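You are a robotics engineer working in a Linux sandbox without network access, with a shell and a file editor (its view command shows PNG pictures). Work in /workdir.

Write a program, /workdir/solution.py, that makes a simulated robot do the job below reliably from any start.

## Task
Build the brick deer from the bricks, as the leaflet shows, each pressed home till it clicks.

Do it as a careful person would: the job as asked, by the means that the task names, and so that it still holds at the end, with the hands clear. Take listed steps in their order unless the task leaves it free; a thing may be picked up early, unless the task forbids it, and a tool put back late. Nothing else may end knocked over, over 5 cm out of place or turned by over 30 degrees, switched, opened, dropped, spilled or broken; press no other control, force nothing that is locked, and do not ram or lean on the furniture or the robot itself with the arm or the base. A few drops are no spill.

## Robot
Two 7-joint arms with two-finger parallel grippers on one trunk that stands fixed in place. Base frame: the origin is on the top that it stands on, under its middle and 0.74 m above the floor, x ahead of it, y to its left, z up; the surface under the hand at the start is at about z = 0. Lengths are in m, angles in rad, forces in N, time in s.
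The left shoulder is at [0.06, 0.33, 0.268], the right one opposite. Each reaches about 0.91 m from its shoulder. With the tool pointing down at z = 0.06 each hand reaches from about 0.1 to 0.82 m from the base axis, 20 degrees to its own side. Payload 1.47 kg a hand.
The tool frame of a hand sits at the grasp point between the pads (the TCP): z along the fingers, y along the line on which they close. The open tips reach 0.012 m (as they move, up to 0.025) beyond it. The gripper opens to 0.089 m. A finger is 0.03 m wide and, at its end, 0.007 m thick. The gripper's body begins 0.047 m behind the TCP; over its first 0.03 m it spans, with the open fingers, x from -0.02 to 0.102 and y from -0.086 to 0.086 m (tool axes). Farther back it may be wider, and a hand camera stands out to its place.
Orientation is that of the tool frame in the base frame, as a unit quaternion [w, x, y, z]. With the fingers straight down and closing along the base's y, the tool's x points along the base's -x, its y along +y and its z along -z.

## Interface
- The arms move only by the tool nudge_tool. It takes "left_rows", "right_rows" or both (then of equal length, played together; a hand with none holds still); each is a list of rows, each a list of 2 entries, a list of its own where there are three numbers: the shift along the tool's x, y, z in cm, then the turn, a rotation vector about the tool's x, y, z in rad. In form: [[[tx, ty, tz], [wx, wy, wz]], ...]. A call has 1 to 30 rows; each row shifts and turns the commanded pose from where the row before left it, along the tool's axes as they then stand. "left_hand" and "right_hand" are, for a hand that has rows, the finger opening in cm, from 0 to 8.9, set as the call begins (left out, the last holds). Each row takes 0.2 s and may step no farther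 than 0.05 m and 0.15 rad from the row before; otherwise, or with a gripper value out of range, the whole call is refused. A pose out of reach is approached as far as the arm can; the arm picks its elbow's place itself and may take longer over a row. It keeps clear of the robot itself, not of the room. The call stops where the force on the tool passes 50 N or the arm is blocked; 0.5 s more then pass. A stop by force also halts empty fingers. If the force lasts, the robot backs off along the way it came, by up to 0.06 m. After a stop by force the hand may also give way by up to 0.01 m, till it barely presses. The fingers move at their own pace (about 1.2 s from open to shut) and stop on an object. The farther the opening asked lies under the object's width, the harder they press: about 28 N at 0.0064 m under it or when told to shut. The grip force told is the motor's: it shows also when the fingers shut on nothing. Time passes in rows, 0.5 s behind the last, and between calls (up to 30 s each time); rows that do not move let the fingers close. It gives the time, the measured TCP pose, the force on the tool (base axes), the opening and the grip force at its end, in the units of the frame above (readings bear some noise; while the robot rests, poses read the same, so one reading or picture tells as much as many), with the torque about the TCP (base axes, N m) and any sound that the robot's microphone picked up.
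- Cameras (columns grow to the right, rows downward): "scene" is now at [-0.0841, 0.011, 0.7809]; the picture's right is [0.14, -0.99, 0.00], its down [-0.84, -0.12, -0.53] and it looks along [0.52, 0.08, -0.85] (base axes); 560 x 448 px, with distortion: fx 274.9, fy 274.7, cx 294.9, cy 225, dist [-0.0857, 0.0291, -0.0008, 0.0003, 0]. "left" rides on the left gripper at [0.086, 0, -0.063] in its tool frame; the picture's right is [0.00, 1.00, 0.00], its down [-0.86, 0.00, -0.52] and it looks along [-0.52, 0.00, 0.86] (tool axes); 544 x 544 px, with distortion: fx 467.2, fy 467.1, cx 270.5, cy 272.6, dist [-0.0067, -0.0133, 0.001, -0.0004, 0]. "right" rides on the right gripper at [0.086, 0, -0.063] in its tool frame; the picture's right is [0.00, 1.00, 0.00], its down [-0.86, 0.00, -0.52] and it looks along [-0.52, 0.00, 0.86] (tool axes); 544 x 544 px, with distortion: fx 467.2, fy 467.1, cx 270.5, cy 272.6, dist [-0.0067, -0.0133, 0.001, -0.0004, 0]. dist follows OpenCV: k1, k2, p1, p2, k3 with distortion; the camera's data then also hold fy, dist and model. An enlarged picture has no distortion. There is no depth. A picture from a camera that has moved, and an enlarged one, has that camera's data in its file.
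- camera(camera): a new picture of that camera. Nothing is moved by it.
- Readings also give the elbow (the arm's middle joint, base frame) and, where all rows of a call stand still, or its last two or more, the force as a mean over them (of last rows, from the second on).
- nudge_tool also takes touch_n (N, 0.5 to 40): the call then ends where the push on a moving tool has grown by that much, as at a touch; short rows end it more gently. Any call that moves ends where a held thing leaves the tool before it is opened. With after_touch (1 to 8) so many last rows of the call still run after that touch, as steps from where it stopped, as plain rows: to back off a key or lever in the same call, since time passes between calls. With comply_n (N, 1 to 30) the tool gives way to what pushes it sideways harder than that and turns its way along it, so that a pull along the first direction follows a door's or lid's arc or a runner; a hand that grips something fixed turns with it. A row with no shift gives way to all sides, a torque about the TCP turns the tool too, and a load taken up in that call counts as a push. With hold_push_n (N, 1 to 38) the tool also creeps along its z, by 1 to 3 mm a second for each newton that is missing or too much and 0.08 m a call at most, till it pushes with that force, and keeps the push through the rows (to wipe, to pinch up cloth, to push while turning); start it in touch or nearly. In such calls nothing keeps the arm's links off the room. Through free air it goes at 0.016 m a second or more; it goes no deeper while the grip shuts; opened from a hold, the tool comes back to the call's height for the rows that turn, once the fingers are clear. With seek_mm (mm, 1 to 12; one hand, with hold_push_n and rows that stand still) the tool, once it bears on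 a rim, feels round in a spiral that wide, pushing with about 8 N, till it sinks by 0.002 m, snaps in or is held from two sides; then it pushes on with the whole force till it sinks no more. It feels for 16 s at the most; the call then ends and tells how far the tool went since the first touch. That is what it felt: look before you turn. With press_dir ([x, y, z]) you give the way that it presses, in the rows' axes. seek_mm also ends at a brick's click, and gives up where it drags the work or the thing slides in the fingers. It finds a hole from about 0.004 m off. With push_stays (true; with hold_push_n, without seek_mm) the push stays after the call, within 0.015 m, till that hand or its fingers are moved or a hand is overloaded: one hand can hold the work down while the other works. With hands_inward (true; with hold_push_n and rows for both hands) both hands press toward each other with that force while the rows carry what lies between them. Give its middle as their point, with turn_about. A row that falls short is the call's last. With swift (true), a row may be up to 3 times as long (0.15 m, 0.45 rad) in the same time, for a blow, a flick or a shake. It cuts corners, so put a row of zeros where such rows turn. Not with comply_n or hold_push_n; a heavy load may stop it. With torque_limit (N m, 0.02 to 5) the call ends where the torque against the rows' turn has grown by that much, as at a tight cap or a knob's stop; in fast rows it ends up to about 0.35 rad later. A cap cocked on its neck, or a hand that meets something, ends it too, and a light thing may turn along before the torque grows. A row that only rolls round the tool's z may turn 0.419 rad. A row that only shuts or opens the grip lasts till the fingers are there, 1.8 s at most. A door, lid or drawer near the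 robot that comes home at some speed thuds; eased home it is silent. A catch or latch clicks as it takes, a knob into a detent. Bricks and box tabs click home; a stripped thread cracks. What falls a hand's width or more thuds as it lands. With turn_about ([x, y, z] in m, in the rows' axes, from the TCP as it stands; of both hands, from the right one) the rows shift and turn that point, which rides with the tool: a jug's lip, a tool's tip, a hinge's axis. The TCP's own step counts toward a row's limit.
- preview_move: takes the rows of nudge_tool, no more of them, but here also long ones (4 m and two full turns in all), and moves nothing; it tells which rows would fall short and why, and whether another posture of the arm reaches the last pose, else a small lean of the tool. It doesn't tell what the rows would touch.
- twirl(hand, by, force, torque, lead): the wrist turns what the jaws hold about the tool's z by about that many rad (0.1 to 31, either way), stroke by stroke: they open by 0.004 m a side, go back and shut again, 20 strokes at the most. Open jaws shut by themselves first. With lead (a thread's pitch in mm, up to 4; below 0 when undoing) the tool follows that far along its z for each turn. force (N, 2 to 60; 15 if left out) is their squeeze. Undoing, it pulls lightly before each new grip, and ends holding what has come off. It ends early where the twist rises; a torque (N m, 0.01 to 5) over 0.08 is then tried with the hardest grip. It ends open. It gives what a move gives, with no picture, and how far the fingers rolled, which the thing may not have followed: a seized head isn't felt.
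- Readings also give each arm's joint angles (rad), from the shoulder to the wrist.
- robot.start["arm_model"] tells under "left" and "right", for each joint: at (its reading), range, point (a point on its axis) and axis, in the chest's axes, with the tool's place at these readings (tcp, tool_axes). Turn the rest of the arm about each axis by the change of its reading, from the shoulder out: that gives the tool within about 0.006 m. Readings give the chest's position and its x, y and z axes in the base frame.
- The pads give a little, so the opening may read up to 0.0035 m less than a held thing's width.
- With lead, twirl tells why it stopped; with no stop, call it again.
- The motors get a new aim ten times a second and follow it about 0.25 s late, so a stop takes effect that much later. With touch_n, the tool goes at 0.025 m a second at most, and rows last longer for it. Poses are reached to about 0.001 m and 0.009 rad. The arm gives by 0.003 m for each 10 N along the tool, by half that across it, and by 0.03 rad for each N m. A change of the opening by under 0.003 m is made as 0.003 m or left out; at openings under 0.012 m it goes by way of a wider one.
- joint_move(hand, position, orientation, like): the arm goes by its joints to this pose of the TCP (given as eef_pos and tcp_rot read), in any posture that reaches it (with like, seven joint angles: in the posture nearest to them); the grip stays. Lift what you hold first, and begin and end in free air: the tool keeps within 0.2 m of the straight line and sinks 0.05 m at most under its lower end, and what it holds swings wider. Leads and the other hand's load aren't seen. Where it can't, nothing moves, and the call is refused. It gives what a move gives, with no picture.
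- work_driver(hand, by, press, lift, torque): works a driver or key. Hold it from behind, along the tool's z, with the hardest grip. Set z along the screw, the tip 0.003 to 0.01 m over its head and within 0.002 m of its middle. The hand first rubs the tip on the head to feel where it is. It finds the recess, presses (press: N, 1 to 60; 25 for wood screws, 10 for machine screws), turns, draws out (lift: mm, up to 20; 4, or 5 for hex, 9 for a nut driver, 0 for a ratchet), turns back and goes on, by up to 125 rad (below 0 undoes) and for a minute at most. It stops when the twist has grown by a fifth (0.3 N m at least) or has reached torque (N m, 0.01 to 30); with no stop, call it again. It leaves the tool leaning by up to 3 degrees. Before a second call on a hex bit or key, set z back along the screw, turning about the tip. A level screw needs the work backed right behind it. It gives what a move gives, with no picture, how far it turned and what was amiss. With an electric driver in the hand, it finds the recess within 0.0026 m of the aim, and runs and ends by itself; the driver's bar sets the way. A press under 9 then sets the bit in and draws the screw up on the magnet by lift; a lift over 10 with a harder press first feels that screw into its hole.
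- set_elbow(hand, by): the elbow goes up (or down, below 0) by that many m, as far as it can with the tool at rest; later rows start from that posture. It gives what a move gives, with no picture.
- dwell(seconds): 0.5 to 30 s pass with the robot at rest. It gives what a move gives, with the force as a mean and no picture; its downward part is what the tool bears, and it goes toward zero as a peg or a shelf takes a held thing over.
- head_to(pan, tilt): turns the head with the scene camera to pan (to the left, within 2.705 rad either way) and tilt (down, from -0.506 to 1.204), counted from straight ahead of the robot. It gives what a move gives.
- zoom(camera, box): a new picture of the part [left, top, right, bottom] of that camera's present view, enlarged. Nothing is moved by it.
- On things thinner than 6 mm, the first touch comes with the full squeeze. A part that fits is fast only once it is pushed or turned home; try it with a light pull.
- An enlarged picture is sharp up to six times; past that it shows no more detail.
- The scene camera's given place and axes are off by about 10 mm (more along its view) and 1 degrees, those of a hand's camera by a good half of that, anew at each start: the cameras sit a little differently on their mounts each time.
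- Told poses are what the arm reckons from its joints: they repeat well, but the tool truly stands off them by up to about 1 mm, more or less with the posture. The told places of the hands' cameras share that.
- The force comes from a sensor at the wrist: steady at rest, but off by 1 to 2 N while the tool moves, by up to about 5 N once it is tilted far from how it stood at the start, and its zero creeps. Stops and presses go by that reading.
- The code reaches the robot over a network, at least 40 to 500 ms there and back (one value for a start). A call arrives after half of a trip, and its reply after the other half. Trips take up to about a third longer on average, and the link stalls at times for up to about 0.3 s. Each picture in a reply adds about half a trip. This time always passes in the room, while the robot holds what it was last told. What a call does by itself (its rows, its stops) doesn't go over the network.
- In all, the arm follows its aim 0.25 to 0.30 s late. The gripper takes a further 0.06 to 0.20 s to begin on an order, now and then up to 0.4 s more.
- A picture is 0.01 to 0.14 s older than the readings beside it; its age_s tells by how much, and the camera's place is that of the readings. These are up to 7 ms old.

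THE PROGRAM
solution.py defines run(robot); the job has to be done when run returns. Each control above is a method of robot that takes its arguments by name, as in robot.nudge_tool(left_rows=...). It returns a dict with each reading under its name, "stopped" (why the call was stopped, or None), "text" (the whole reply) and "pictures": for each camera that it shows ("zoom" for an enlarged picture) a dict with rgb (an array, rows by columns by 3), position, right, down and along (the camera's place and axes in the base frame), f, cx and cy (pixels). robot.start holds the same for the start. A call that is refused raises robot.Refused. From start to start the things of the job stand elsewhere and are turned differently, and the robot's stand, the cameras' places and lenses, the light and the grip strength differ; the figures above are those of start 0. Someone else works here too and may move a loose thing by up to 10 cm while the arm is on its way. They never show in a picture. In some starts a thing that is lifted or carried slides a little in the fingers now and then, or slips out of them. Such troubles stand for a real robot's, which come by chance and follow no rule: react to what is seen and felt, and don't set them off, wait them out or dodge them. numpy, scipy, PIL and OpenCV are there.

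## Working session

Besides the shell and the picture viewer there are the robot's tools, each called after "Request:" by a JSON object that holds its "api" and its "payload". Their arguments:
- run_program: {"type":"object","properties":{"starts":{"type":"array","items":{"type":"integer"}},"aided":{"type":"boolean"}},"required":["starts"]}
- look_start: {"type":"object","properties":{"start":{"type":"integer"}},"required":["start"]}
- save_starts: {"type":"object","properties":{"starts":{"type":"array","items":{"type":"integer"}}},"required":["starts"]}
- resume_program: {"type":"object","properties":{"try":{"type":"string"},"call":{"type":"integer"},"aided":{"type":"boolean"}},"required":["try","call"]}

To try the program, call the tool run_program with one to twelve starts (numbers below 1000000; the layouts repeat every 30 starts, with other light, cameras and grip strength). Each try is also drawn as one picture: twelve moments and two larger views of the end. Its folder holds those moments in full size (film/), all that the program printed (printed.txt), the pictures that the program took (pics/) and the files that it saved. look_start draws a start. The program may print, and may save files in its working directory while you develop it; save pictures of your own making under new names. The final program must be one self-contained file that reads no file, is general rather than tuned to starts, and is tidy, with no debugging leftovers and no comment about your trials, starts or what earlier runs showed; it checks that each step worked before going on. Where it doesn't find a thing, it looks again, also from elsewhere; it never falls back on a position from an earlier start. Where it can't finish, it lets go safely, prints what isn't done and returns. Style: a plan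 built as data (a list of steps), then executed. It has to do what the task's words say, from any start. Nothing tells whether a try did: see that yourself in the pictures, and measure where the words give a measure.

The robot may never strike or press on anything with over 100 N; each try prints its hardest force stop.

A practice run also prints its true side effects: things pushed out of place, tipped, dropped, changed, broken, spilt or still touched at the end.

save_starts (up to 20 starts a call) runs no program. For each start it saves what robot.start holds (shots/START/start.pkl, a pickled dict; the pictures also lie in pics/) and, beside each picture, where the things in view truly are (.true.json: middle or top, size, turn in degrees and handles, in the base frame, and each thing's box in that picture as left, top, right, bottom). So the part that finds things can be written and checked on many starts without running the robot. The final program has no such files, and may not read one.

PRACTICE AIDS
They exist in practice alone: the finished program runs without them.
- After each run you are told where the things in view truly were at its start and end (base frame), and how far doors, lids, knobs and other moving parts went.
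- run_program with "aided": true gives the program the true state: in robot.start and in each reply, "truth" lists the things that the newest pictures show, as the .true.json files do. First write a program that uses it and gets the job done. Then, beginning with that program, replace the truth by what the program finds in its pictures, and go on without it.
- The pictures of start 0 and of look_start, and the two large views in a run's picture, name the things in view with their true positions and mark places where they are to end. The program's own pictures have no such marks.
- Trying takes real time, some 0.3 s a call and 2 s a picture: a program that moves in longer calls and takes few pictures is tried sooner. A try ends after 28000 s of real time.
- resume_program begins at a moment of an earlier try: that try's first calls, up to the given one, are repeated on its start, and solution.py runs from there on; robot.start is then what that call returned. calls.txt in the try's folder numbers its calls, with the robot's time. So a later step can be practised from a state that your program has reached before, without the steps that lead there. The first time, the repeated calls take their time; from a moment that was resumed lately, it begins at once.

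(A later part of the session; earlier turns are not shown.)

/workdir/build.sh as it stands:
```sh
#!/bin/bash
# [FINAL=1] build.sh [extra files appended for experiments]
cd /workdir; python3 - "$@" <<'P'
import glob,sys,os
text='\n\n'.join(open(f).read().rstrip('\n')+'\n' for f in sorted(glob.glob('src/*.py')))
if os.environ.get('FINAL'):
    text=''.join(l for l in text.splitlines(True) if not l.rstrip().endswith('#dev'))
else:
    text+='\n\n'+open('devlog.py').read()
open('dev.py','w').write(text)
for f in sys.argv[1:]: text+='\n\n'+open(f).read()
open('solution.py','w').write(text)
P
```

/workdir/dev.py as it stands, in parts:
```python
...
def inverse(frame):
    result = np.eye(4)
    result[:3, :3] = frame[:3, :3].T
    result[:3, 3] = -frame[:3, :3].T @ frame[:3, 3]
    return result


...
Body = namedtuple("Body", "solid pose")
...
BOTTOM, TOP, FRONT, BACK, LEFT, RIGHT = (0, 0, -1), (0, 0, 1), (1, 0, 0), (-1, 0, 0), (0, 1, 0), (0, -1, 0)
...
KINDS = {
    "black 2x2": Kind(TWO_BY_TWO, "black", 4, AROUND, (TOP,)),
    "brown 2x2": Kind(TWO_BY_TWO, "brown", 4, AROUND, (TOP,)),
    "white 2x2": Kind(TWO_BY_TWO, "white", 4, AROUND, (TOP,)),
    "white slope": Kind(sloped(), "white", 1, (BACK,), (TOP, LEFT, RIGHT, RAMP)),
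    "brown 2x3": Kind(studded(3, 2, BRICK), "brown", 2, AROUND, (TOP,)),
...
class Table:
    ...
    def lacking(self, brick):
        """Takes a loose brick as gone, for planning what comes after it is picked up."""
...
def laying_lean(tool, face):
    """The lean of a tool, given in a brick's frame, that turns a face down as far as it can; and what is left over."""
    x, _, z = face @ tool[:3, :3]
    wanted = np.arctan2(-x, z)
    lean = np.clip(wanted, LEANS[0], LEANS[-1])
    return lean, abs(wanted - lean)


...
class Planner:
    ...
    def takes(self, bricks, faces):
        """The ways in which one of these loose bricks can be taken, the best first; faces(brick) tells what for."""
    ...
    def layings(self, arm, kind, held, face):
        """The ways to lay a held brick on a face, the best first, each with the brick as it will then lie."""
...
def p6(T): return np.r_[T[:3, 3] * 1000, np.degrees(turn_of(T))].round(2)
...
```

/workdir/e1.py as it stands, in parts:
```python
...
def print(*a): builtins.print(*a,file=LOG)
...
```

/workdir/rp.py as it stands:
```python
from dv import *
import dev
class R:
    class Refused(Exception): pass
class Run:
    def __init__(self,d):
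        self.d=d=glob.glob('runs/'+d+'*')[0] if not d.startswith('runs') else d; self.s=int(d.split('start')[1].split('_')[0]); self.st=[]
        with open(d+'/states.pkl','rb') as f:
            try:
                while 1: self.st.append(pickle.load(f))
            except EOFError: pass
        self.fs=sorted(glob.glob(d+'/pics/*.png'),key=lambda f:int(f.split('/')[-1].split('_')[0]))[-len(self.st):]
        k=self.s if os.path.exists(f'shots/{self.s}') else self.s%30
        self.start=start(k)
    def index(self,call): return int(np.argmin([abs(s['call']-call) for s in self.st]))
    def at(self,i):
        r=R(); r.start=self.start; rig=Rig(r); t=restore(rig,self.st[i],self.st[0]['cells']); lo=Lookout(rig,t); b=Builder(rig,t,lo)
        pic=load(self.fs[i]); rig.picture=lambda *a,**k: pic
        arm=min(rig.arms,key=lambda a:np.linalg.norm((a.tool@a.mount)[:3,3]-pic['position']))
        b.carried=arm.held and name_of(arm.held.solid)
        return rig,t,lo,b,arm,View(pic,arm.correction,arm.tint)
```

Request:
{"api": "run_program", "payload": {"starts": [168,169,170,171,172,173,174,175,176,177,178,179]}}

```text
start 168: the program ran to its end; ended at 1101 s after 697 calls; force stops 0; side effects: none; picture: runs/045_start168/film.png
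truly, at the start (base frame, m): green base plate middle [0.283, 0.302, 0.005], turned 127.0 degrees; black two-by-two brick middle [0.331, -0.033, 0.012], turned -147.0 degrees; black two-by-two brick middle [0.602, 0.337, 0.012], turned -57.0 degrees; brown two-by-two brick middle [0.273, 0.12, 0.012], turned -158.0 degrees; brown two-by-two brick middle [0.591, 0.488, 0.012], turned -129.0 degrees; brown two-by-six brick middle [0.068, 0.14, 0.012], turned -137.0 degrees; white two-by-two sloped brick middle [0.55, 0.244, 0.012], turned 143.0 degrees; white two-by-two brick middle [0.476, 0.357, 0.012], turned -15.0 degrees; brown two-by-two brick middle [0.333, 0.157, 0.012], turned -16.0 degrees; brown two-by-three brick middle [0.537, 0.548, 0.012], turned 140.0 degrees; brown two-by-four building plate middle [0.413, 0.216, 0.005], turned -95.0 degrees; beige one-by-two brick middle [0.411, 0.328, 0.012], turned 153.0 degrees; beige one-by-two brick middle [0.179, 0.235, 0.012], turned -19.0 degrees; beige one-by-four building plate middle [0.456, 0.144, 0.005], turned -11.0 degrees; beige one-by-four building plate middle [0.456, 0.438, 0.005], turned -56.0 degrees; leaflet middle [0.585, -0.022, 0.133], turned -137.0 degrees
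truly, at the end (base frame, m): green base plate middle [0.269, 0.297, 0.005], turned 126.0 degrees; black two-by-two brick middle [0.251, 0.323, 0.018], turned 36.0 degrees; black two-by-two brick middle [0.288, 0.271, 0.018], turned -54.0 degrees; brown two-by-two brick middle [0.25, 0.323, 0.037], turned 126.0 degrees; brown two-by-two brick middle [0.25, 0.323, 0.095], turned -54.0 degrees; brown two-by-six brick middle [0.269, 0.297, 0.057], turned -54.0 degrees; white two-by-two sloped brick middle [0.288, 0.271, 0.076], turned 126.0 degrees; white two-by-two brick middle [0.25, 0.323, 0.076], turned -54.0 degrees; brown two-by-two brick middle [0.288, 0.271, 0.037], turned -54.0 degrees; brown two-by-three brick middle [0.245, 0.329, 0.114], turned -54.0 degrees; brown two-by-four building plate middle [0.25, 0.322, 0.127], turned 36.0 degrees; beige one-by-two brick middle [0.269, 0.336, 0.14], turned 126.0 degrees; beige one-by-two brick middle [0.231, 0.308, 0.14], turned 126.0 degrees; beige one-by-four building plate middle [0.231, 0.308, 0.152], turned -54.0 degrees; beige one-by-four building plate middle [0.269, 0.336, 0.153], turned -54.0 degrees
The deer is built.

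start 169: the program ran to its end; ended at 1298 s after 773 calls; force stops 0; side effects: none; picture: runs/045_start169/film.png
truly, at the start (base frame, m): green base plate middle [0.324, 0.373, 0.005], turned -137.0 degrees; black two-by-two brick middle [0.346, 0.15, 0.012], turned -27.0 degrees; brown two-by-two brick middle [0.148, 0.16, 0.012], turned -144.0 degrees; brown two-by-two brick middle [0.629, 0.394, 0.012], turned -50.0 degrees; brown two-by-six brick middle [0.494, 0.248, 0.012], turned 130.0 degrees; white two-by-two sloped brick middle [0.65, 0.478, 0.012], turned -29.0 degrees; white two-by-two brick middle [0.281, 0.181, 0.012], turned -37.0 degrees; brown two-by-two brick middle [0.639, 0.221, 0.012], turned 153.0 degrees; brown two-by-three brick middle [0.582, 0.344, 0.012], turned 115.0 degrees; brown two-by-four building plate middle [0.43, 0.101, 0.005], turned -51.0 degrees; beige one-by-two brick middle [0.562, 0.182, 0.012], turned 43.0 degrees; beige one-by-two brick middle [0.21, -0.048, 0.012], turned 7.0 degrees; beige one-by-four building plate middle [0.043, 0.205, 0.005], turned -134.0 degrees; beige one-by-four building plate middle [0.455, 0.428, 0.005], turned 73.0 degrees; leaflet middle [0.545, -0.052, 0.133], turned -140.0 degrees
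truly, at the end (base frame, m): green base plate middle [0.307, 0.373, 0.005], turned -139.0 degrees; black two-by-two brick middle [0.282, 0.352, 0.018], turned -139.0 degrees; black two-by-two brick middle [0.331, 0.394, 0.018], turned 131.0 degrees; brown two-by-two brick middle [0.33, 0.394, 0.095], turned 131.0 degrees; brown two-by-two brick middle [0.282, 0.352, 0.037], turned -139.0 degrees; brown two-by-six brick middle [0.306, 0.373, 0.057], turned -139.0 degrees; white two-by-two sloped brick middle [0.282, 0.352, 0.076], turned 41.0 degrees; white two-by-two brick middle [0.33, 0.394, 0.076], turned 41.0 degrees; brown two-by-two brick middle [0.331, 0.394, 0.037], turned 131.0 degrees; brown two-by-three brick middle [0.336, 0.399, 0.114], turned 41.0 degrees; brown two-by-four building plate middle [0.33, 0.394, 0.127], turned -49.0 degrees; beige one-by-two brick middle [0.346, 0.376, 0.14], turned -139.0 degrees; beige one-by-two brick middle [0.314, 0.412, 0.14], turned 41.0 degrees; beige one-by-four building plate middle [0.314, 0.412, 0.153], turned 41.0 degrees; beige one-by-four building plate middle [0.346, 0.376, 0.153], turned 41.0 degrees
front hoof: the black 2x2 is not where it was
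tail: no hand can reach a white slope
tail: the white slope is not where it was
The deer is built.

start 170: the program ran to its end; ended at 1030 s after 664 calls; force stops 0; side effects: none; picture: runs/045_start170/film.png
truly, at the start (base frame, m): green base plate middle [0.468, -0.032, 0.005], turned -93.0 degrees; black two-by-two brick middle [0.654, -0.195, 0.012], turned -85.0 degrees; black two-by-two brick middle [0.305, 0.167, 0.012], turned -72.0 degrees; brown two-by-two brick middle [0.804, -0.044, 0.012], turned 131.0 degrees; brown two-by-two brick middle [0.211, -0.081, 0.012], turned 51.0 degrees; brown two-by-six brick middle [0.413, 0.165, 0.012], turned -93.0 degrees; white two-by-two sloped brick middle [0.164, -0.163, 0.012], turned -172.0 degrees; white two-by-two brick middle [0.347, -0.303, 0.012], turned 96.0 degrees; brown two-by-two brick middle [0.105, 0.09, 0.012], turned 51.0 degrees; brown two-by-three brick middle [0.198, 0.139, 0.012], turned -170.0 degrees; brown two-by-four building plate middle [0.567, 0.141, 0.005], turned 97.0 degrees; beige one-by-two brick middle [0.325, -0.188, 0.012], turned 88.0 degrees; beige one-by-two brick middle [0.631, -0.122, 0.012], turned 171.0 degrees; beige one-by-four building plate middle [0.581, 0.041, 0.005], turned -117.0 degrees; beige one-by-four building plate middle [0.316, 0.013, 0.005], turned -156.0 degrees; leaflet middle [0.519, 0.346, 0.133], turned 4.0 degrees
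truly, at the end (base frame, m): green base plate middle [0.448, -0.026, 0.005], turned -93.0 degrees; black two-by-two brick middle [0.45, 0.006, 0.018], turned -3.0 degrees; black two-by-two brick middle [0.447, -0.058, 0.018], turned -93.0 degrees; brown two-by-two brick middle [0.447, -0.058, 0.037], turned 87.0 degrees; brown two-by-two brick middle [0.45, 0.006, 0.037], turned -93.0 degrees; brown two-by-six brick middle [0.448, -0.026, 0.057], turned 87.0 degrees; white two-by-two sloped brick middle [0.447, -0.058, 0.076], turned 87.0 degrees; white two-by-two brick middle [0.45, 0.006, 0.076], turned -93.0 degrees; brown two-by-two brick middle [0.45, 0.006, 0.095], turned -3.0 degrees; brown two-by-three brick middle [0.45, 0.014, 0.114], turned 87.0 degrees; brown two-by-four building plate middle [0.45, 0.006, 0.127], turned -3.0 degrees; beige one-by-two brick middle [0.426, 0.008, 0.14], turned -93.0 degrees; beige one-by-two brick middle [0.474, 0.005, 0.14], turned 87.0 degrees; beige one-by-four building plate middle [0.426, 0.008, 0.152], turned 87.0 degrees; beige one-by-four building plate middle [0.473, 0.005, 0.153], turned -93.0 degrees
front hoof: the black 2x2 is not where it was
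The deer is built.

start 171: the program ran to its end; ended at 1277 s after 775 calls; force stops 0; side effects: none; picture: runs/045_start171/film.png
truly, at the start (base frame, m): green base plate middle [0.367, -0.019, 0.005], turned 80.0 degrees; black two-by-two brick middle [0.21, 0.071, 0.012], turned 7.0 degrees; black two-by-two brick middle [0.213, 0.14, 0.012], turned 162.0 degrees; brown two-by-two brick middle [0.182, -0.023, 0.012], turned -167.0 degrees; brown two-by-two brick middle [0.094, -0.026, 0.012], turned -74.0 degrees; brown two-by-six brick middle [0.076, -0.12, 0.012], turned 91.0 degrees; white two-by-two sloped brick middle [0.137, 0.116, 0.012], turned -95.0 degrees; white two-by-two brick middle [0.218, 0.394, 0.012], turned -91.0 degrees; brown two-by-two brick middle [0.077, 0.21, 0.012], turned -43.0 degrees; brown two-by-three brick middle [0.217, 0.237, 0.012], turned -153.0 degrees; brown two-by-four building plate middle [0.168, -0.098, 0.005], turned -143.0 degrees; beige one-by-two brick middle [0.322, 0.356, 0.012], turned 124.0 degrees; beige one-by-two brick middle [0.103, -0.2, 0.012], turned 29.0 degrees; beige one-by-four building plate middle [0.422, -0.157, 0.005], turned -130.0 degrees; beige one-by-four building plate middle [0.361, 0.156, 0.005], turned 165.0 degrees; leaflet middle [0.585, 0.0, 0.133], turned -90.0 degrees
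truly, at the end (base frame, m): green base plate middle [0.353, -0.021, 0.005], turned 80.0 degrees; black two-by-two brick middle [0.348, -0.053, 0.018], turned -100.0 degrees; black two-by-two brick middle [0.359, 0.01, 0.018], turned -10.0 degrees; brown two-by-two brick middle [0.348, -0.052, 0.037], turned 170.0 degrees; brown two-by-two brick middle [0.359, 0.01, 0.037], turned -100.0 degrees; brown two-by-six brick middle [0.353, -0.021, 0.057], turned -100.0 degrees; white two-by-two sloped brick middle [0.347, -0.052, 0.076], turned 80.0 degrees; white two-by-two brick middle [0.359, 0.011, 0.076], turned 170.0 degrees; brown two-by-two brick middle [0.359, 0.011, 0.095], turned -100.0 degrees; brown two-by-three brick middle [0.36, 0.019, 0.114], turned 80.0 degrees; brown two-by-four building plate middle [0.358, 0.011, 0.127], turned -10.0 degrees; beige one-by-two brick middle [0.382, 0.007, 0.14], turned 80.0 degrees; beige one-by-two brick middle [0.335, 0.015, 0.14], turned -100.0 degrees; beige one-by-four building plate middle [0.382, 0.007, 0.153], turned -100.0 degrees; beige one-by-four building plate middle [0.335, 0.015, 0.153], turned -100.0 degrees
hind hoof: the black 2x2 is not where it was
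The deer is built.

start 172: the program ran to its end; ended at 1022 s after 679 calls; force stops 0; side effects: none; picture: runs/045_start172/film.png
truly, at the start (base frame, m): green base plate middle [0.355, 0.142, 0.005], turned 141.0 degrees; black two-by-two brick middle [0.365, 0.303, 0.012], turned -22.0 degrees; black two-by-two brick middle [0.483, 0.63, 0.012], turned 156.0 degrees; brown two-by-two brick middle [0.193, -0.138, 0.012], turned 61.0 degrees; brown two-by-two brick middle [0.381, 0.441, 0.012], turned 2.0 degrees; brown two-by-six brick middle [0.048, 0.122, 0.012], turned -41.0 degrees; white two-by-two sloped brick middle [0.677, 0.266, 0.012], turned 21.0 degrees; white two-by-two brick middle [0.65, 0.337, 0.012], turned 69.0 degrees; brown two-by-two brick middle [0.505, 0.205, 0.012], turned -141.0 degrees; brown two-by-three brick middle [0.481, 0.487, 0.012], turned 6.0 degrees; brown two-by-four building plate middle [0.193, 0.2, 0.005], turned 116.0 degrees; beige one-by-two brick middle [0.585, 0.518, 0.012], turned -41.0 degrees; beige one-by-four building plate middle [0.195, 0.004, 0.005], turned -82.0 degrees; beige one-by-four building plate middle [0.442, 0.384, 0.005], turned 80.0 degrees; leaflet middle [0.517, -0.034, 0.133], turned -136.0 degrees
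truly, at the end (base frame, m): green base plate middle [0.338, 0.146, 0.005], turned 141.0 degrees; black two-by-two brick middle [0.363, 0.126, 0.018], turned -39.0 degrees; black two-by-two brick middle [0.314, 0.166, 0.018], turned -39.0 degrees; brown two-by-two brick middle [0.314, 0.166, 0.095], turned -39.0 degrees; brown two-by-two brick middle [0.314, 0.166, 0.037], turned -39.0 degrees; brown two-by-six brick middle [0.338, 0.146, 0.057], turned 141.0 degrees; white two-by-two sloped brick middle [0.363, 0.126, 0.076], turned 141.0 degrees; white two-by-two brick middle [0.314, 0.166, 0.076], turned 51.0 degrees; brown two-by-two brick middle [0.363, 0.126, 0.037], turned -39.0 degrees; brown two-by-three brick middle [0.307, 0.171, 0.114], turned -39.0 degrees; brown two-by-four building plate middle [0.314, 0.166, 0.127], turned -129.0 degrees; beige one-by-two brick middle [0.329, 0.185, 0.14], turned -39.0 degrees; beige one-by-two brick middle [0.298, 0.147, 0.14], turned -39.0 degrees; beige one-by-four building plate middle [0.329, 0.184, 0.153], turned -39.0 degrees; beige one-by-four building plate middle [0.298, 0.147, 0.153], turned -39.0 degrees
The deer is built.

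start 173: the program ran to its end; ended at 987 s after 662 calls; force stops 0; side effects: none; picture: runs/045_start173/film.png
truly, at the start (base frame, m): green base plate middle [0.282, 0.127, 0.005], turned 9.0 degrees; black two-by-two brick middle [0.663, -0.158, 0.012], turned 127.0 degrees; black two-by-two brick middle [0.133, -0.135, 0.012], turned -98.0 degrees; brown two-by-two brick middle [0.619, 0.091, 0.012], turned -121.0 degrees; brown two-by-two brick middle [0.325, -0.052, 0.012], turned -125.0 degrees; brown two-by-six brick middle [0.741, -0.038, 0.012], turned -131.0 degrees; white two-by-two sloped brick middle [0.085, 0.172, 0.012], turned -178.0 degrees; white two-by-two brick middle [0.388, -0.153, 0.012], turned 29.0 degrees; brown two-by-two brick middle [0.145, 0.103, 0.012], turned 59.0 degrees; brown two-by-three brick middle [0.501, -0.01, 0.012], turned 165.0 degrees; brown two-by-four building plate middle [0.523, 0.125, 0.005], turned -73.0 degrees; beige one-by-two brick middle [0.223, -0.037, 0.012], turned 48.0 degrees; beige one-by-two brick middle [0.634, -0.025, 0.012], turned 120.0 degrees; beige one-by-four building plate middle [0.424, 0.095, 0.005], turned 93.0 degrees; beige one-by-four building plate middle [0.122, -0.068, 0.005], turned -96.0 degrees; leaflet middle [0.451, 0.335, 0.133], turned 0.0 degrees
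truly, at the end (base frame, m): green base plate middle [0.273, 0.115, 0.005], turned 9.0 degrees; black two-by-two brick middle [0.304, 0.12, 0.018], turned -81.0 degrees; black two-by-two brick middle [0.241, 0.11, 0.018], turned 99.0 degrees; brown two-by-two brick middle [0.304, 0.12, 0.095], turned 9.0 degrees; brown two-by-two brick middle [0.304, 0.12, 0.037], turned -171.0 degrees; brown two-by-six brick middle [0.273, 0.115, 0.057], turned -171.0 degrees; white two-by-two sloped brick middle [0.241, 0.11, 0.076], turned 9.0 degrees; white two-by-two brick middle [0.304, 0.12, 0.076], turned 99.0 degrees; brown two-by-two brick middle [0.241, 0.11, 0.037], turned -81.0 degrees; brown two-by-three brick middle [0.312, 0.122, 0.114], turned -171.0 degrees; brown two-by-four building plate middle [0.304, 0.12, 0.127], turned 99.0 degrees; beige one-by-two brick middle [0.308, 0.097, 0.14], turned 9.0 degrees; beige one-by-two brick middle [0.3, 0.144, 0.14], turned 9.0 degrees; beige one-by-four building plate middle [0.308, 0.097, 0.153], turned -171.0 degrees; beige one-by-four building plate middle [0.3, 0.144, 0.152], turned -171.0 degrees
tail: the white slope is not where it was
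The deer is built.

start 174: the program ran to its end; ended at 811 s after 484 calls; force stops 0; side effects: buck is still touched; picture: runs/045_start174/film.png
truly, at the start (base frame, m): green base plate middle [0.497, -0.083, 0.005], turned 2.0 degrees; black two-by-two brick middle [0.309, -0.055, 0.012], turned -51.0 degrees; black two-by-two brick middle [0.402, 0.158, 0.012], turned 58.0 degrees; brown two-by-two brick middle [0.507, 0.105, 0.012], turned -4.0 degrees; brown two-by-two brick middle [0.724, 0.28, 0.012], turned 35.0 degrees; brown two-by-six brick middle [0.216, 0.178, 0.012], turned 91.0 degrees; white two-by-two sloped brick middle [0.816, -0.08, 0.012], turned 41.0 degrees; white two-by-two brick middle [0.668, -0.146, 0.012], turned -14.0 degrees; brown two-by-two brick middle [0.723, 0.173, 0.012], turned -116.0 degrees; brown two-by-three brick middle [0.733, -0.004, 0.012], turned 78.0 degrees; brown two-by-four building plate middle [0.321, 0.142, 0.005], turned 132.0 degrees; beige one-by-two brick middle [0.644, -0.211, 0.012], turned 50.0 degrees; beige one-by-two brick middle [0.12, 0.077, 0.012], turned -133.0 degrees; beige one-by-four building plate middle [0.439, 0.052, 0.005], turned -8.0 degrees; beige one-by-four building plate middle [0.609, 0.005, 0.005], turned -26.0 degrees; leaflet middle [0.547, -0.353, 0.133], turned -178.0 degrees
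truly, at the end (base frame, m): green base plate middle [0.489, -0.083, 0.005], turned 2.0 degrees; black two-by-two brick middle [0.457, -0.084, 0.018], turned 2.0 degrees; brown two-by-two brick middle [0.457, -0.084, 0.037], turned -88.0 degrees; brown two-by-two brick middle [0.521, -0.082, 0.095], turned -88.0 degrees; brown two-by-six brick middle [0.489, -0.083, 0.057], turned 2.0 degrees; white two-by-two sloped brick middle [0.457, -0.084, 0.076], turned 2.0 degrees; white two-by-two brick middle [0.521, -0.082, 0.076], turned -88.0 degrees; brown two-by-three brick middle [0.529, -0.081, 0.114], turned -178.0 degrees; brown two-by-four building plate middle [0.242, -0.004, 0.098], turned -90.0 degrees; beige one-by-two brick middle [0.644, -0.211, 0.012], turned 50.0 degrees; beige one-by-two brick middle [0.12, 0.077, 0.012], turned -133.0 degrees; beige one-by-four building plate middle [0.439, 0.052, 0.005], turned -8.0 degrees; beige one-by-four building plate middle [0.609, 0.005, 0.005], turned -26.0 degrees
brow: the right arm was stopped: stopped (right hand): the held thing left the tool; the commanded pose is now the measured one
brow: there is no place to lay the brown 2x4 plate
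brow: there is no place to lay the brown 2x4 plate
brow: there is no place to lay the brown 2x4 plate
brow: there is no place to lay the brown 2x4 plate
brow: there is no place to lay the brown 2x4 plate
brow: there is no place to lay the brown 2x4 plate
brow: there is no place to lay the brown 2x4 plate
brow: there is no place to lay the brown 2x4 plate
brow: there is no place to lay the brown 2x4 plate
brow: there is no place to lay the brown 2x4 plate
brow: there is no place to lay the brown 2x4 plate
brow: there is no place to lay the brown 2x4 plate
brow: there is no place to lay the brown 2x4 plate
brow: there is no place to lay the brown 2x4 plate
taking the hands away: there is no place to lay the brown 2x4 plate
taking the hands away: there is no place to lay the brown 2x4 plate
taking the hands away: there is no place to lay the brown 2x4 plate
taking the hands away: there is no place to lay the brown 2x4 plate
Not done: brow, right antler's stem, left antler's stem, right antler's top, left antler's top, firming the tail, firming the left antler's top, taking the hands away

start 175: the program ran to its end; ended at 1155 s after 731 calls; force stops 0; side effects: none; picture: runs/045_start175/film.png
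truly, at the start (base frame, m): green base plate middle [0.245, -0.048, 0.005], turned -87.0 degrees; black two-by-two brick middle [0.314, -0.203, 0.012], turned -99.0 degrees; black two-by-two brick middle [0.455, 0.302, 0.012], turned -166.0 degrees; brown two-by-two brick middle [0.415, -0.155, 0.012], turned -82.0 degrees; brown two-by-two brick middle [0.286, 0.314, 0.012], turned -147.0 degrees; brown two-by-six brick middle [0.379, -0.371, 0.012], turned 116.0 degrees; white two-by-two sloped brick middle [0.35, 0.042, 0.012], turned -95.0 degrees; white two-by-two brick middle [0.249, 0.257, 0.012], turned 164.0 degrees; brown two-by-two brick middle [0.304, 0.101, 0.012], turned 85.0 degrees; brown two-by-three brick middle [0.455, 0.077, 0.012], turned -47.0 degrees; brown two-by-four building plate middle [0.34, -0.066, 0.005], turned -65.0 degrees; beige one-by-two brick middle [0.409, -0.008, 0.012], turned 107.0 degrees; beige one-by-two brick middle [0.233, 0.066, 0.012], turned -157.0 degrees; beige one-by-four building plate middle [0.134, -0.078, 0.005], turned 43.0 degrees; beige one-by-four building plate middle [0.475, 0.391, 0.005], turned 10.0 degrees; leaflet middle [0.663, 0.024, 0.133], turned -90.0 degrees
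truly, at the end (base frame, m): green base plate middle [0.231, -0.043, 0.005], turned -89.0 degrees; black two-by-two brick middle [0.232, -0.075, 0.018], turned 1.0 degrees; black two-by-two brick middle [0.231, -0.011, 0.018], turned -179.0 degrees; brown two-by-two brick middle [0.232, -0.075, 0.037], turned -89.0 degrees; brown two-by-two brick middle [0.23, -0.011, 0.037], turned 91.0 degrees; brown two-by-six brick middle [0.231, -0.043, 0.057], turned -89.0 degrees; white two-by-two sloped brick middle [0.232, -0.075, 0.076], turned 91.0 degrees; white two-by-two brick middle [0.23, -0.011, 0.076], turned -179.0 degrees; brown two-by-two brick middle [0.23, -0.011, 0.095], turned 1.0 degrees; brown two-by-three brick middle [0.23, -0.003, 0.114], turned -89.0 degrees; brown two-by-four building plate middle [0.23, -0.011, 0.127], turned 1.0 degrees; beige one-by-two brick middle [0.254, -0.01, 0.14], turned 91.0 degrees; beige one-by-two brick middle [0.206, -0.011, 0.14], turned 91.0 degrees; beige one-by-four building plate middle [0.206, -0.011, 0.153], turned 91.0 degrees; beige one-by-four building plate middle [0.254, -0.01, 0.153], turned -89.0 degrees
hind leg: the brown 2x2 is not where it was
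The deer is built.

start 176: the program ran to its end; ended at 1083 s after 684 calls; force stops 0; side effects: none; picture: runs/045_start176/film.png
truly, at the start (base frame, m): green base plate middle [0.417, 0.1, 0.005], turned 97.0 degrees; black two-by-two brick middle [0.559, -0.193, 0.012], turned -69.0 degrees; black two-by-two brick middle [0.371, -0.094, 0.012], turned -126.0 degrees; brown two-by-two brick middle [0.529, 0.086, 0.012], turned 176.0 degrees; brown two-by-two brick middle [0.186, 0.074, 0.012], turned -26.0 degrees; brown two-by-six brick middle [0.695, 0.006, 0.012], turned -144.0 degrees; white two-by-two sloped brick middle [0.451, -0.064, 0.012], turned 42.0 degrees; white two-by-two brick middle [0.276, 0.177, 0.012], turned 150.0 degrees; brown two-by-two brick middle [0.225, -0.176, 0.012], turned -37.0 degrees; brown two-by-three brick middle [0.307, 0.043, 0.012], turned -66.0 degrees; brown two-by-four building plate middle [0.755, -0.121, 0.005], turned 96.0 degrees; beige one-by-two brick middle [0.142, -0.118, 0.012], turned 86.0 degrees; beige one-by-two brick middle [0.352, -0.192, 0.012], turned -143.0 degrees; beige one-by-four building plate middle [0.627, 0.102, 0.005], turned 103.0 degrees; beige one-by-four building plate middle [0.121, -0.028, 0.005], turned 30.0 degrees; leaflet middle [0.426, 0.352, 0.133], turned -1.0 degrees
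truly, at the end (base frame, m): green base plate middle [0.404, 0.095, 0.005], turned 97.0 degrees; black two-by-two brick middle [0.4, 0.127, 0.018], turned 7.0 degrees; black two-by-two brick middle [0.408, 0.064, 0.018], turned -83.0 degrees; brown two-by-two brick middle [0.408, 0.064, 0.037], turned 97.0 degrees; brown two-by-two brick middle [0.4, 0.127, 0.037], turned -83.0 degrees; brown two-by-six brick middle [0.404, 0.095, 0.057], turned 97.0 degrees; white two-by-two sloped brick middle [0.408, 0.064, 0.076], turned 97.0 degrees; white two-by-two brick middle [0.4, 0.127, 0.076], turned -83.0 degrees; brown two-by-two brick middle [0.4, 0.127, 0.095], turned 7.0 degrees; brown two-by-three brick middle [0.399, 0.135, 0.114], turned 97.0 degrees; brown two-by-four building plate middle [0.4, 0.127, 0.127], turned -173.0 degrees; beige one-by-two brick middle [0.376, 0.124, 0.14], turned 97.0 degrees; beige one-by-two brick middle [0.424, 0.13, 0.14], turned 97.0 degrees; beige one-by-four building plate middle [0.424, 0.13, 0.153], turned 97.0 degrees; beige one-by-four building plate middle [0.376, 0.124, 0.153], turned -83.0 degrees
front hoof: the black 2x2 is not where it was
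The deer is built.

start 177: the program ran to its end; ended at 1004 s after 717 calls; force stops 0; side effects: none; picture: runs/045_start177/film.png
truly, at the start (base frame, m): green base plate middle [0.208, -0.011, 0.005], turned 87.0 degrees; black two-by-two brick middle [0.241, -0.139, 0.012], turned -8.0 degrees; black two-by-two brick middle [0.34, 0.09, 0.012], turned 131.0 degrees; brown two-by-two brick middle [0.389, -0.189, 0.012], turned 101.0 degrees; brown two-by-two brick middle [0.454, 0.282, 0.012], turned 176.0 degrees; brown two-by-six brick middle [0.244, -0.343, 0.012], turned 1.0 degrees; white two-by-two sloped brick middle [0.25, 0.176, 0.012], turned -40.0 degrees; white two-by-two brick middle [0.487, 0.013, 0.012], turned 78.0 degrees; brown two-by-two brick middle [0.452, 0.106, 0.012], turned 37.0 degrees; brown two-by-three brick middle [0.141, 0.175, 0.012], turned 161.0 degrees; brown two-by-four building plate middle [0.275, -0.252, 0.005], turned -116.0 degrees; beige one-by-two brick middle [0.345, 0.261, 0.012], turned 39.0 degrees; beige one-by-two brick middle [0.097, -0.108, 0.012], turned 92.0 degrees; beige one-by-four building plate middle [0.432, -0.122, 0.005], turned 27.0 degrees; beige one-by-four building plate middle [0.407, -0.036, 0.005], turned 164.0 degrees; leaflet middle [0.645, -0.032, 0.133], turned -86.0 degrees
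truly, at the end (base frame, m): green base plate middle [0.198, -0.017, 0.005], turned 87.0 degrees; black two-by-two brick middle [0.196, -0.049, 0.018], turned -93.0 degrees; black two-by-two brick middle [0.2, 0.015, 0.018], turned 177.0 degrees; brown two-by-two brick middle [0.196, -0.049, 0.037], turned 177.0 degrees; brown two-by-two brick middle [0.2, 0.015, 0.095], turned -3.0 degrees; brown two-by-six brick middle [0.198, -0.017, 0.057], turned 87.0 degrees; white two-by-two sloped brick middle [0.196, -0.049, 0.076], turned 87.0 degrees; white two-by-two brick middle [0.2, 0.015, 0.076], turned -3.0 degrees; brown two-by-two brick middle [0.2, 0.015, 0.037], turned -3.0 degrees; brown two-by-three brick middle [0.2, 0.023, 0.114], turned -93.0 degrees; brown two-by-four building plate middle [0.2, 0.015, 0.127], turned 177.0 degrees; beige one-by-two brick middle [0.224, 0.014, 0.14], turned -93.0 degrees; beige one-by-two brick middle [0.176, 0.016, 0.14], turned -93.0 degrees; beige one-by-four building plate middle [0.224, 0.014, 0.153], turned 87.0 degrees; beige one-by-four building plate middle [0.176, 0.016, 0.153], turned -93.0 degrees
body: the brown 2x6 is not where it was
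The deer is built.

start 178: the program ran to its end; ended at 1214 s after 806 calls; force stops 0; side effects: none; picture: runs/045_start178/film.png
truly, at the start (base frame, m): green base plate middle [0.39, 0.135, 0.005], turned -160.0 degrees; black two-by-two brick middle [0.451, -0.162, 0.012], turned 117.0 degrees; black two-by-two brick middle [0.849, -0.053, 0.012], turned 129.0 degrees; brown two-by-two brick middle [0.277, 0.014, 0.012], turned 30.0 degrees; brown two-by-two brick middle [0.578, 0.019, 0.012], turned 41.0 degrees; brown two-by-six brick middle [0.13, 0.152, 0.012], turned -154.0 degrees; white two-by-two sloped brick middle [0.857, 0.019, 0.012], turned -137.0 degrees; white two-by-two brick middle [0.855, -0.2, 0.012], turned -143.0 degrees; brown two-by-two brick middle [0.702, -0.149, 0.012], turned 171.0 degrees; brown two-by-three brick middle [0.591, -0.136, 0.012], turned 83.0 degrees; brown two-by-four building plate middle [0.363, -0.07, 0.005], turned -15.0 degrees; beige one-by-two brick middle [0.648, 0.153, 0.012], turned -13.0 degrees; beige one-by-two brick middle [0.275, -0.052, 0.012], turned 149.0 degrees; beige one-by-four building plate middle [0.319, -0.137, 0.005], turned -149.0 degrees; beige one-by-four building plate middle [0.468, -0.092, 0.005], turned 2.0 degrees; leaflet middle [0.406, -0.364, 0.133], turned -180.0 degrees
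truly, at the end (base frame, m): green base plate middle [0.377, 0.13, 0.005], turned -159.0 degrees; black two-by-two brick middle [0.347, 0.118, 0.018], turned -159.0 degrees; black two-by-two brick middle [0.407, 0.141, 0.018], turned -69.0 degrees; brown two-by-two brick middle [0.347, 0.118, 0.037], turned 111.0 degrees; brown two-by-two brick middle [0.407, 0.141, 0.037], turned -69.0 degrees; brown two-by-six brick middle [0.377, 0.13, 0.057], turned -159.0 degrees; white two-by-two sloped brick middle [0.347, 0.119, 0.076], turned 21.0 degrees; white two-by-two brick middle [0.407, 0.142, 0.076], turned 111.0 degrees; brown two-by-two brick middle [0.407, 0.142, 0.095], turned 111.0 degrees; brown two-by-three brick middle [0.414, 0.145, 0.114], turned 21.0 degrees; brown two-by-four building plate middle [0.407, 0.142, 0.127], turned -69.0 degrees; beige one-by-two brick middle [0.398, 0.164, 0.14], turned -159.0 degrees; beige one-by-two brick middle [0.415, 0.119, 0.14], turned -159.0 degrees; beige one-by-four building plate middle [0.398, 0.164, 0.153], turned 21.0 degrees; beige one-by-four building plate middle [0.415, 0.119, 0.153], turned 21.0 degrees
front hoof: something lies where the black 2x2 was to be laid
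front hoof: something lies where the black 2x2 was to be laid
front hoof: the right hand was stopped on its way down
front hoof: something lies where the black 2x2 was to be laid
front hoof: something lies where the black 2x2 was to be laid
body: the brown 2x6 is not where it was
body: the right arm was stopped: stopped (right hand): the held thing left the tool; the commanded pose is now the measured one
The deer is built.

start 179: the program ran to its end; ended at 1199 s after 674 calls; force stops 0; side effects: none; picture: runs/045_start179/film.png
truly, at the start (base frame, m): green base plate middle [0.535, -0.137, 0.005], turned 86.0 degrees; black two-by-two brick middle [0.204, -0.055, 0.012], turned 20.0 degrees; black two-by-two brick middle [0.534, 0.025, 0.012], turned -13.0 degrees; brown two-by-two brick middle [0.355, -0.137, 0.012], turned -9.0 degrees; brown two-by-two brick middle [0.652, 0.193, 0.012], turned 72.0 degrees; brown two-by-six brick middle [0.392, 0.017, 0.012], turned -10.0 degrees; white two-by-two sloped brick middle [0.675, 0.04, 0.012], turned 74.0 degrees; white two-by-two brick middle [0.731, -0.075, 0.012], turned 117.0 degrees; brown two-by-two brick middle [0.823, 0.092, 0.012], turned 56.0 degrees; brown two-by-three brick middle [0.535, 0.122, 0.012], turned 98.0 degrees; brown two-by-four building plate middle [0.423, -0.14, 0.005], turned 129.0 degrees; beige one-by-two brick middle [0.685, -0.189, 0.012], turned -103.0 degrees; beige one-by-two brick middle [0.655, -0.044, 0.012], turned 94.0 degrees; beige one-by-four building plate middle [0.659, -0.132, 0.005], turned -18.0 degrees; beige one-by-four building plate middle [0.866, -0.093, 0.005], turned 119.0 degrees; leaflet middle [0.585, -0.359, 0.133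], turned 179.0 degrees
truly, at the end (base frame, m): green base plate middle [0.517, -0.137, 0.005], turned 85.0 degrees; black two-by-two brick middle [0.52, -0.105, 0.018], turned 85.0 degrees; black two-by-two brick middle [0.515, -0.169, 0.018], turned -5.0 degrees; brown two-by-two brick middle [0.515, -0.169, 0.037], turned -5.0 degrees; brown two-by-two brick middle [0.52, -0.105, 0.037], turned 175.0 degrees; brown two-by-six brick middle [0.517, -0.137, 0.057], turned -95.0 degrees; white two-by-two sloped brick middle [0.514, -0.169, 0.076], turned 85.0 degrees; white two-by-two brick middle [0.52, -0.105, 0.076], turned 175.0 degrees; brown two-by-two brick middle [0.519, -0.105, 0.095], turned -95.0 degrees; brown two-by-three brick middle [0.52, -0.097, 0.114], turned 85.0 degrees; brown two-by-four building plate middle [0.519, -0.105, 0.127], turned 175.0 degrees; beige one-by-two brick middle [0.495, -0.103, 0.14], turned -94.0 degrees; beige one-by-two brick middle [0.543, -0.107, 0.14], turned 85.0 degrees; beige one-by-four building plate middle [0.543, -0.107, 0.153], turned -95.0 degrees; beige one-by-four building plate middle [0.495, -0.103, 0.152], turned -94.0 degrees
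The deer is built.
```

```bash
cd /workdir; grep -n "STEP brow" runs/045_start174/log.txt | head -3; awk '/STEP brow/{f=1} f' runs/045_start174/log.txt | head -32 | cut -c1-260; tail -5 runs/045_start174/calls.txt; ls runs/045_start174/film runs/045_start174/pics | tail -22
```

```text
392:STEP brow call 437
400:STEP brow call 447
425:STEP brow call 474
STEP brow call 437
 take brown 2x4 plate right [319.46 140.85   0.01  -0.     0.   132.08] (0, 0, -1) to None lean -0.0 0.064 0.0
  travel right 1 0.01 [0.05 0.05]
  survey right 1 1 known 5 green 0.0
  moved by [ 0.03 -0.14  0.03] from survey [-0.13 -0.27 -0.11]
  gripped 0.0637 [-0.07 -0.15 -0.32  0.05  0.51  0.02] [ 0.3 -0.1 -0.3]
   HEARD 447 joint_move stopped (right hand): the held thing left the tool; the commanded pose is now the measured one ['heard: thud']
SETBACK the right arm was stopped: stopped (right hand): the held thing left the tool; the commanded pose is now the measured one
STEP brow call 447
  LOST at [ 504.5   -45.1   211.   -179.16  -11.67   -1.44] 0.0304
  travel right 1 0.04 [0.0235 0.0237]
  survey right 2 3 known 4 green 0.0
   ledge 0.068 [0.85 0.83 0.69 0.75] [13 13 13 13]
   ledge 0.087 [0.8  0.67] [13 13]
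   ledge 0.126 [0.81 0.77 0.84 0.81 0.82 0.83] [13 13 13 13 13 13]
  travel right 1 0.02 [0.0307 0.0322]
  travel left 1 0.03 [0.05 0.05]
  survey left 2 2 known 5 green 0.0
   ledge 0.068 [0.86 0.88 0.8  0.84] [13 13 13 13]
   ledge 0.087 [0.73 0.81] [13 13]
   ledge 0.126 [0.84 0.85 0.89 0.86 0.86 0.88] [13 13 13 13 13 13]
  travel left 1 0.03 [0.05 0.05]
  survey left 2 1 known 3 green 0.0
 take brown 2x4 plate left [541.75  93.21  10.25 172.7   49.92   0.46] (0, 0, 1) to (0, -1, 0) lean -0.4 0.064 1.03
  travel left 1 0.02 [0.0272 0.0262]
  survey left 1 1 known 3 green 0.0
  moved by [-0.27 -0.15  0.18] from survey [ 0.49 -0.45 -0.04]
  gripped 0.0637 [ 0.24  0.6   0.26  0.18 -0.11 -0.18] [-0.2 -0.1  0.9]
 lay [263.61  -4.32  15.75  69.39 -69.12 -69.12] (0, -1, 0) 1.16
  travel left 2 0.04 [-0.0103 -0.0104]
  survey left 1 0 known 3 green 0.0
   HEARD 471 nudge_tool stopped in row 13 (left hand): the force on the tool changed by as much as was asked; the commanded pose now lies on the row's line, as far along as the tool got []
480 804.0 s camera
481 806.4 s nudge_tool
482 808.7 s nudge_tool
483 809.9 s nudge_tool
484 811.0 s nudge_tool
488_right.json
488_right.png
491_right.json
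491_right.png
494_zoom.json
494_zoom.png
502_right.json
502_right.png
507_left.json
507_left.png
509_left.json
509_left.png
512_left.json
512_left.png
515_left.json
515_left.png
522_left.json
522_left.png
531_left.json
531_left.png
533_left.json
533_left.png
```

View /workdir/runs/045_start174/film.png

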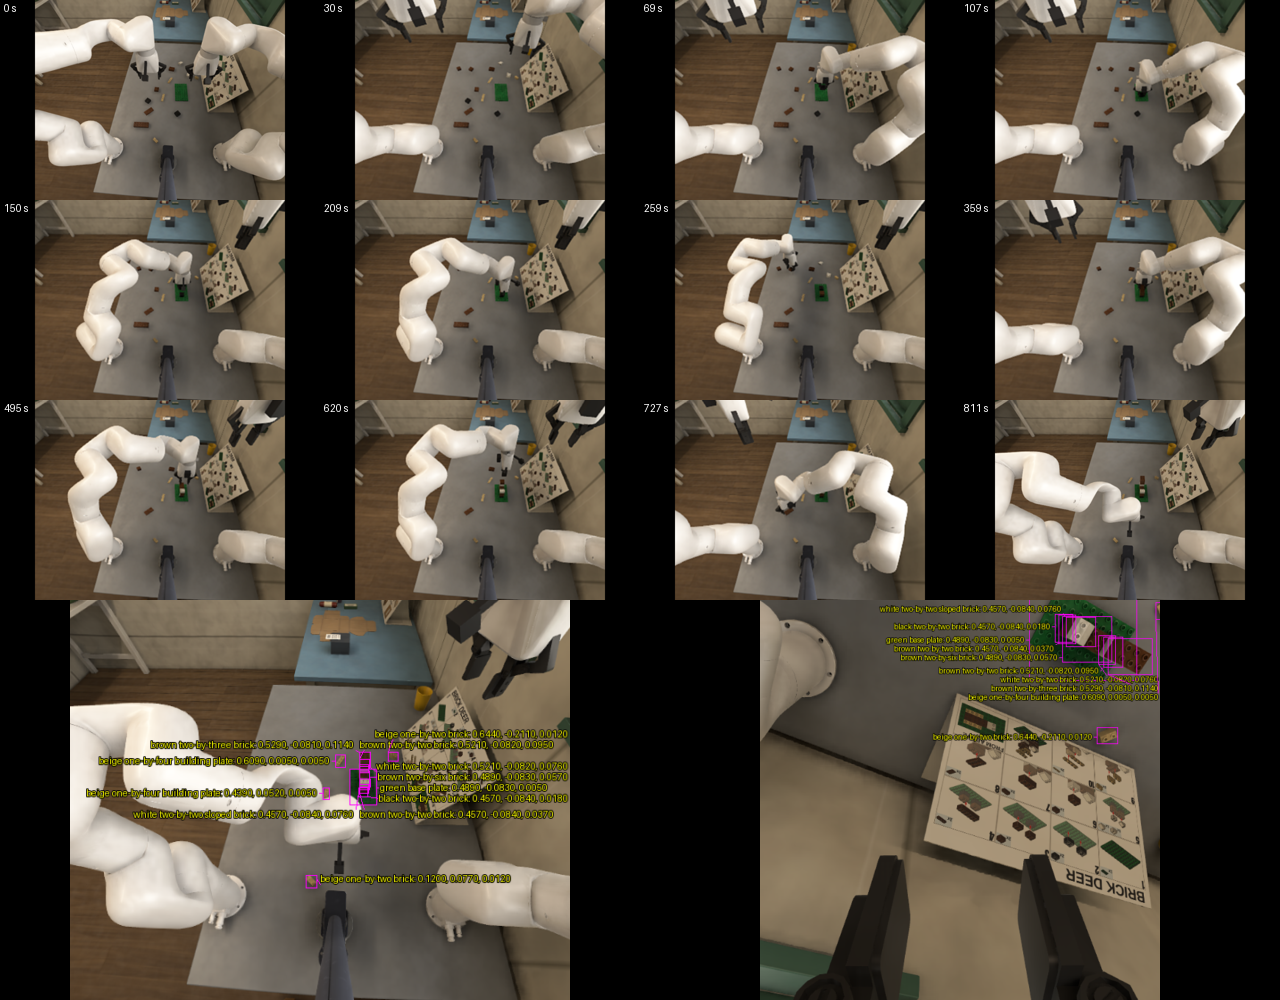

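```bash
cd /workdir; awk '/STEP brow/{f=1} f' runs/045_start174/log.txt | sed -n 32,50p | cut -c1-260; cat > t61.py <<'E'
from rp import *
r=Run('runs/045_start174')
rig,t,lo,b,arm,view=r.at(len(r.st)-1)
print(arm.name,p6(arm.tool),arm.joints,[(x.kind,p6(x.pose)) for x in t.loose])
pl=b.planner
brick=[x for x in t.loose if x.kind=='brown 2x4 plate'][0]
for take in pl.takes([brick],to_right)[:8]:
    held=Body(KINDS[brick.kind].solid,inverse(take.grip.tool))
    with t.lacking(brick):
        ls=pl.layings(take.arm,brick.kind,held,take.grip.face)
    print(take.arm.name,p6(take.approach.goal),take.grip.width,round(take.approach.cost,2),laying_lean(take.grip.tool,BOTTOM),len(ls))
E
./build.sh; OMP_NUM_THREADS=1 python3 t61.py
```

```text
   HEARD 471 nudge_tool stopped in row 13 (left hand): the force on the tool changed by as much as was asked; the commanded pose now lies on the row's line, as far along as the tool got []
  laid [ 3.05  0.14 -2.4   0.1  -0.08  0.06] [-0.7 -0.5  1.1]
STEP brow call 474
 take brown 2x4 plate left [263.61  -4.32  15.75  69.39 -69.12 -69.12] (0, -1, 0) to (0, 0, -1) lean -0.25 0.064 1.25
  travel left 2 0.03 [0.0383 0.0389]
  survey left 3 0 known 4 green 0.0
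  moved by [ 0.14 -0.02  0.03] from survey [-0.35 -0.    0.  ]
  gripped 0.0637 [-0.63 -0.34 -0.19 -0.08 -0.04  0.25] [-0.1  0.2  0.2]
SETBACK there is no place to lay the brown 2x4 plate
STEP brow call 484
SETBACK there is no place to lay the brown 2x4 plate
STEP brow call 484
SETBACK there is no place to lay the brown 2x4 plate
STEP brow call 484
SETBACK there is no place to lay the brown 2x4 plate
STEP brow call 484
SETBACK there is no place to lay the brown 2x4 plate
STEP brow call 484
SETBACK there is no place to lay the brown 2x4 plate
left [245.8   -4.    48.2   -0.33 166.1    0.  ] [ 1.038  0.042  0.066  2.628 -0.564  0.421 -1.52 ] [('beige 1x4 plate', array([609.04,   4.98,  -0.05,  -0.  ,   0.01, 154.33])), ('beige 1x4 plate', array([438.46,  52.48,  -0.11,  -0.01,   0.01, 171.97])), ('beige 1x2', array([120.34,  77.23,   0.03,   0.  ,   0.01,  46.88])), ('brown 2x4 plate', array([265.7 ,  -3.93,  15.13, -69.32, -69.45,  69.19]))]
left [245.63  -3.94  24.56  -0.06 165.68   0.01] 0.0635 1.28 (np.float64(1.17), np.float64(0.1532678498873472)) 30
right [245.63  -3.94  24.56  -0.06 165.68   0.01] 0.0635 1.3 (np.float64(1.17), np.float64(0.1532678498873472)) 26
left [ 252.42   -3.94   26.98    0.06 -180.     -0.  ] 0.0635 1.44 (np.float64(1.17), np.float64(0.4032678498873472)) 0
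right [ 252.42   -3.94   26.98    0.06 -180.     -0.  ] 0.0635 1.44 (np.float64(1.17), np.float64(0.4032678498873472)) 0
right [ 252.61   -3.94   29.42 -174.39   -0.06  -44.53] 0.0635 1.67 (np.float64(-0.55), np.float64(0.5232678498873471)) 30
left [ 252.61   -3.94   29.42 -174.39   -0.06  -44.53] 0.0635 1.67 (np.float64(-0.55), np.float64(0.5232678498873471)) 30
left [246.81  -3.94  36.11  -0.06 165.68   0.01] 0.0635 1.83 (np.float64(1.17), np.float64(0.1532678498873472)) 28
right [246.81  -3.94  36.11  -0.06 165.68   0.01] 0.0635 1.85 (np.float64(1.17), np.float64(0.1532678498873472)) 19
```

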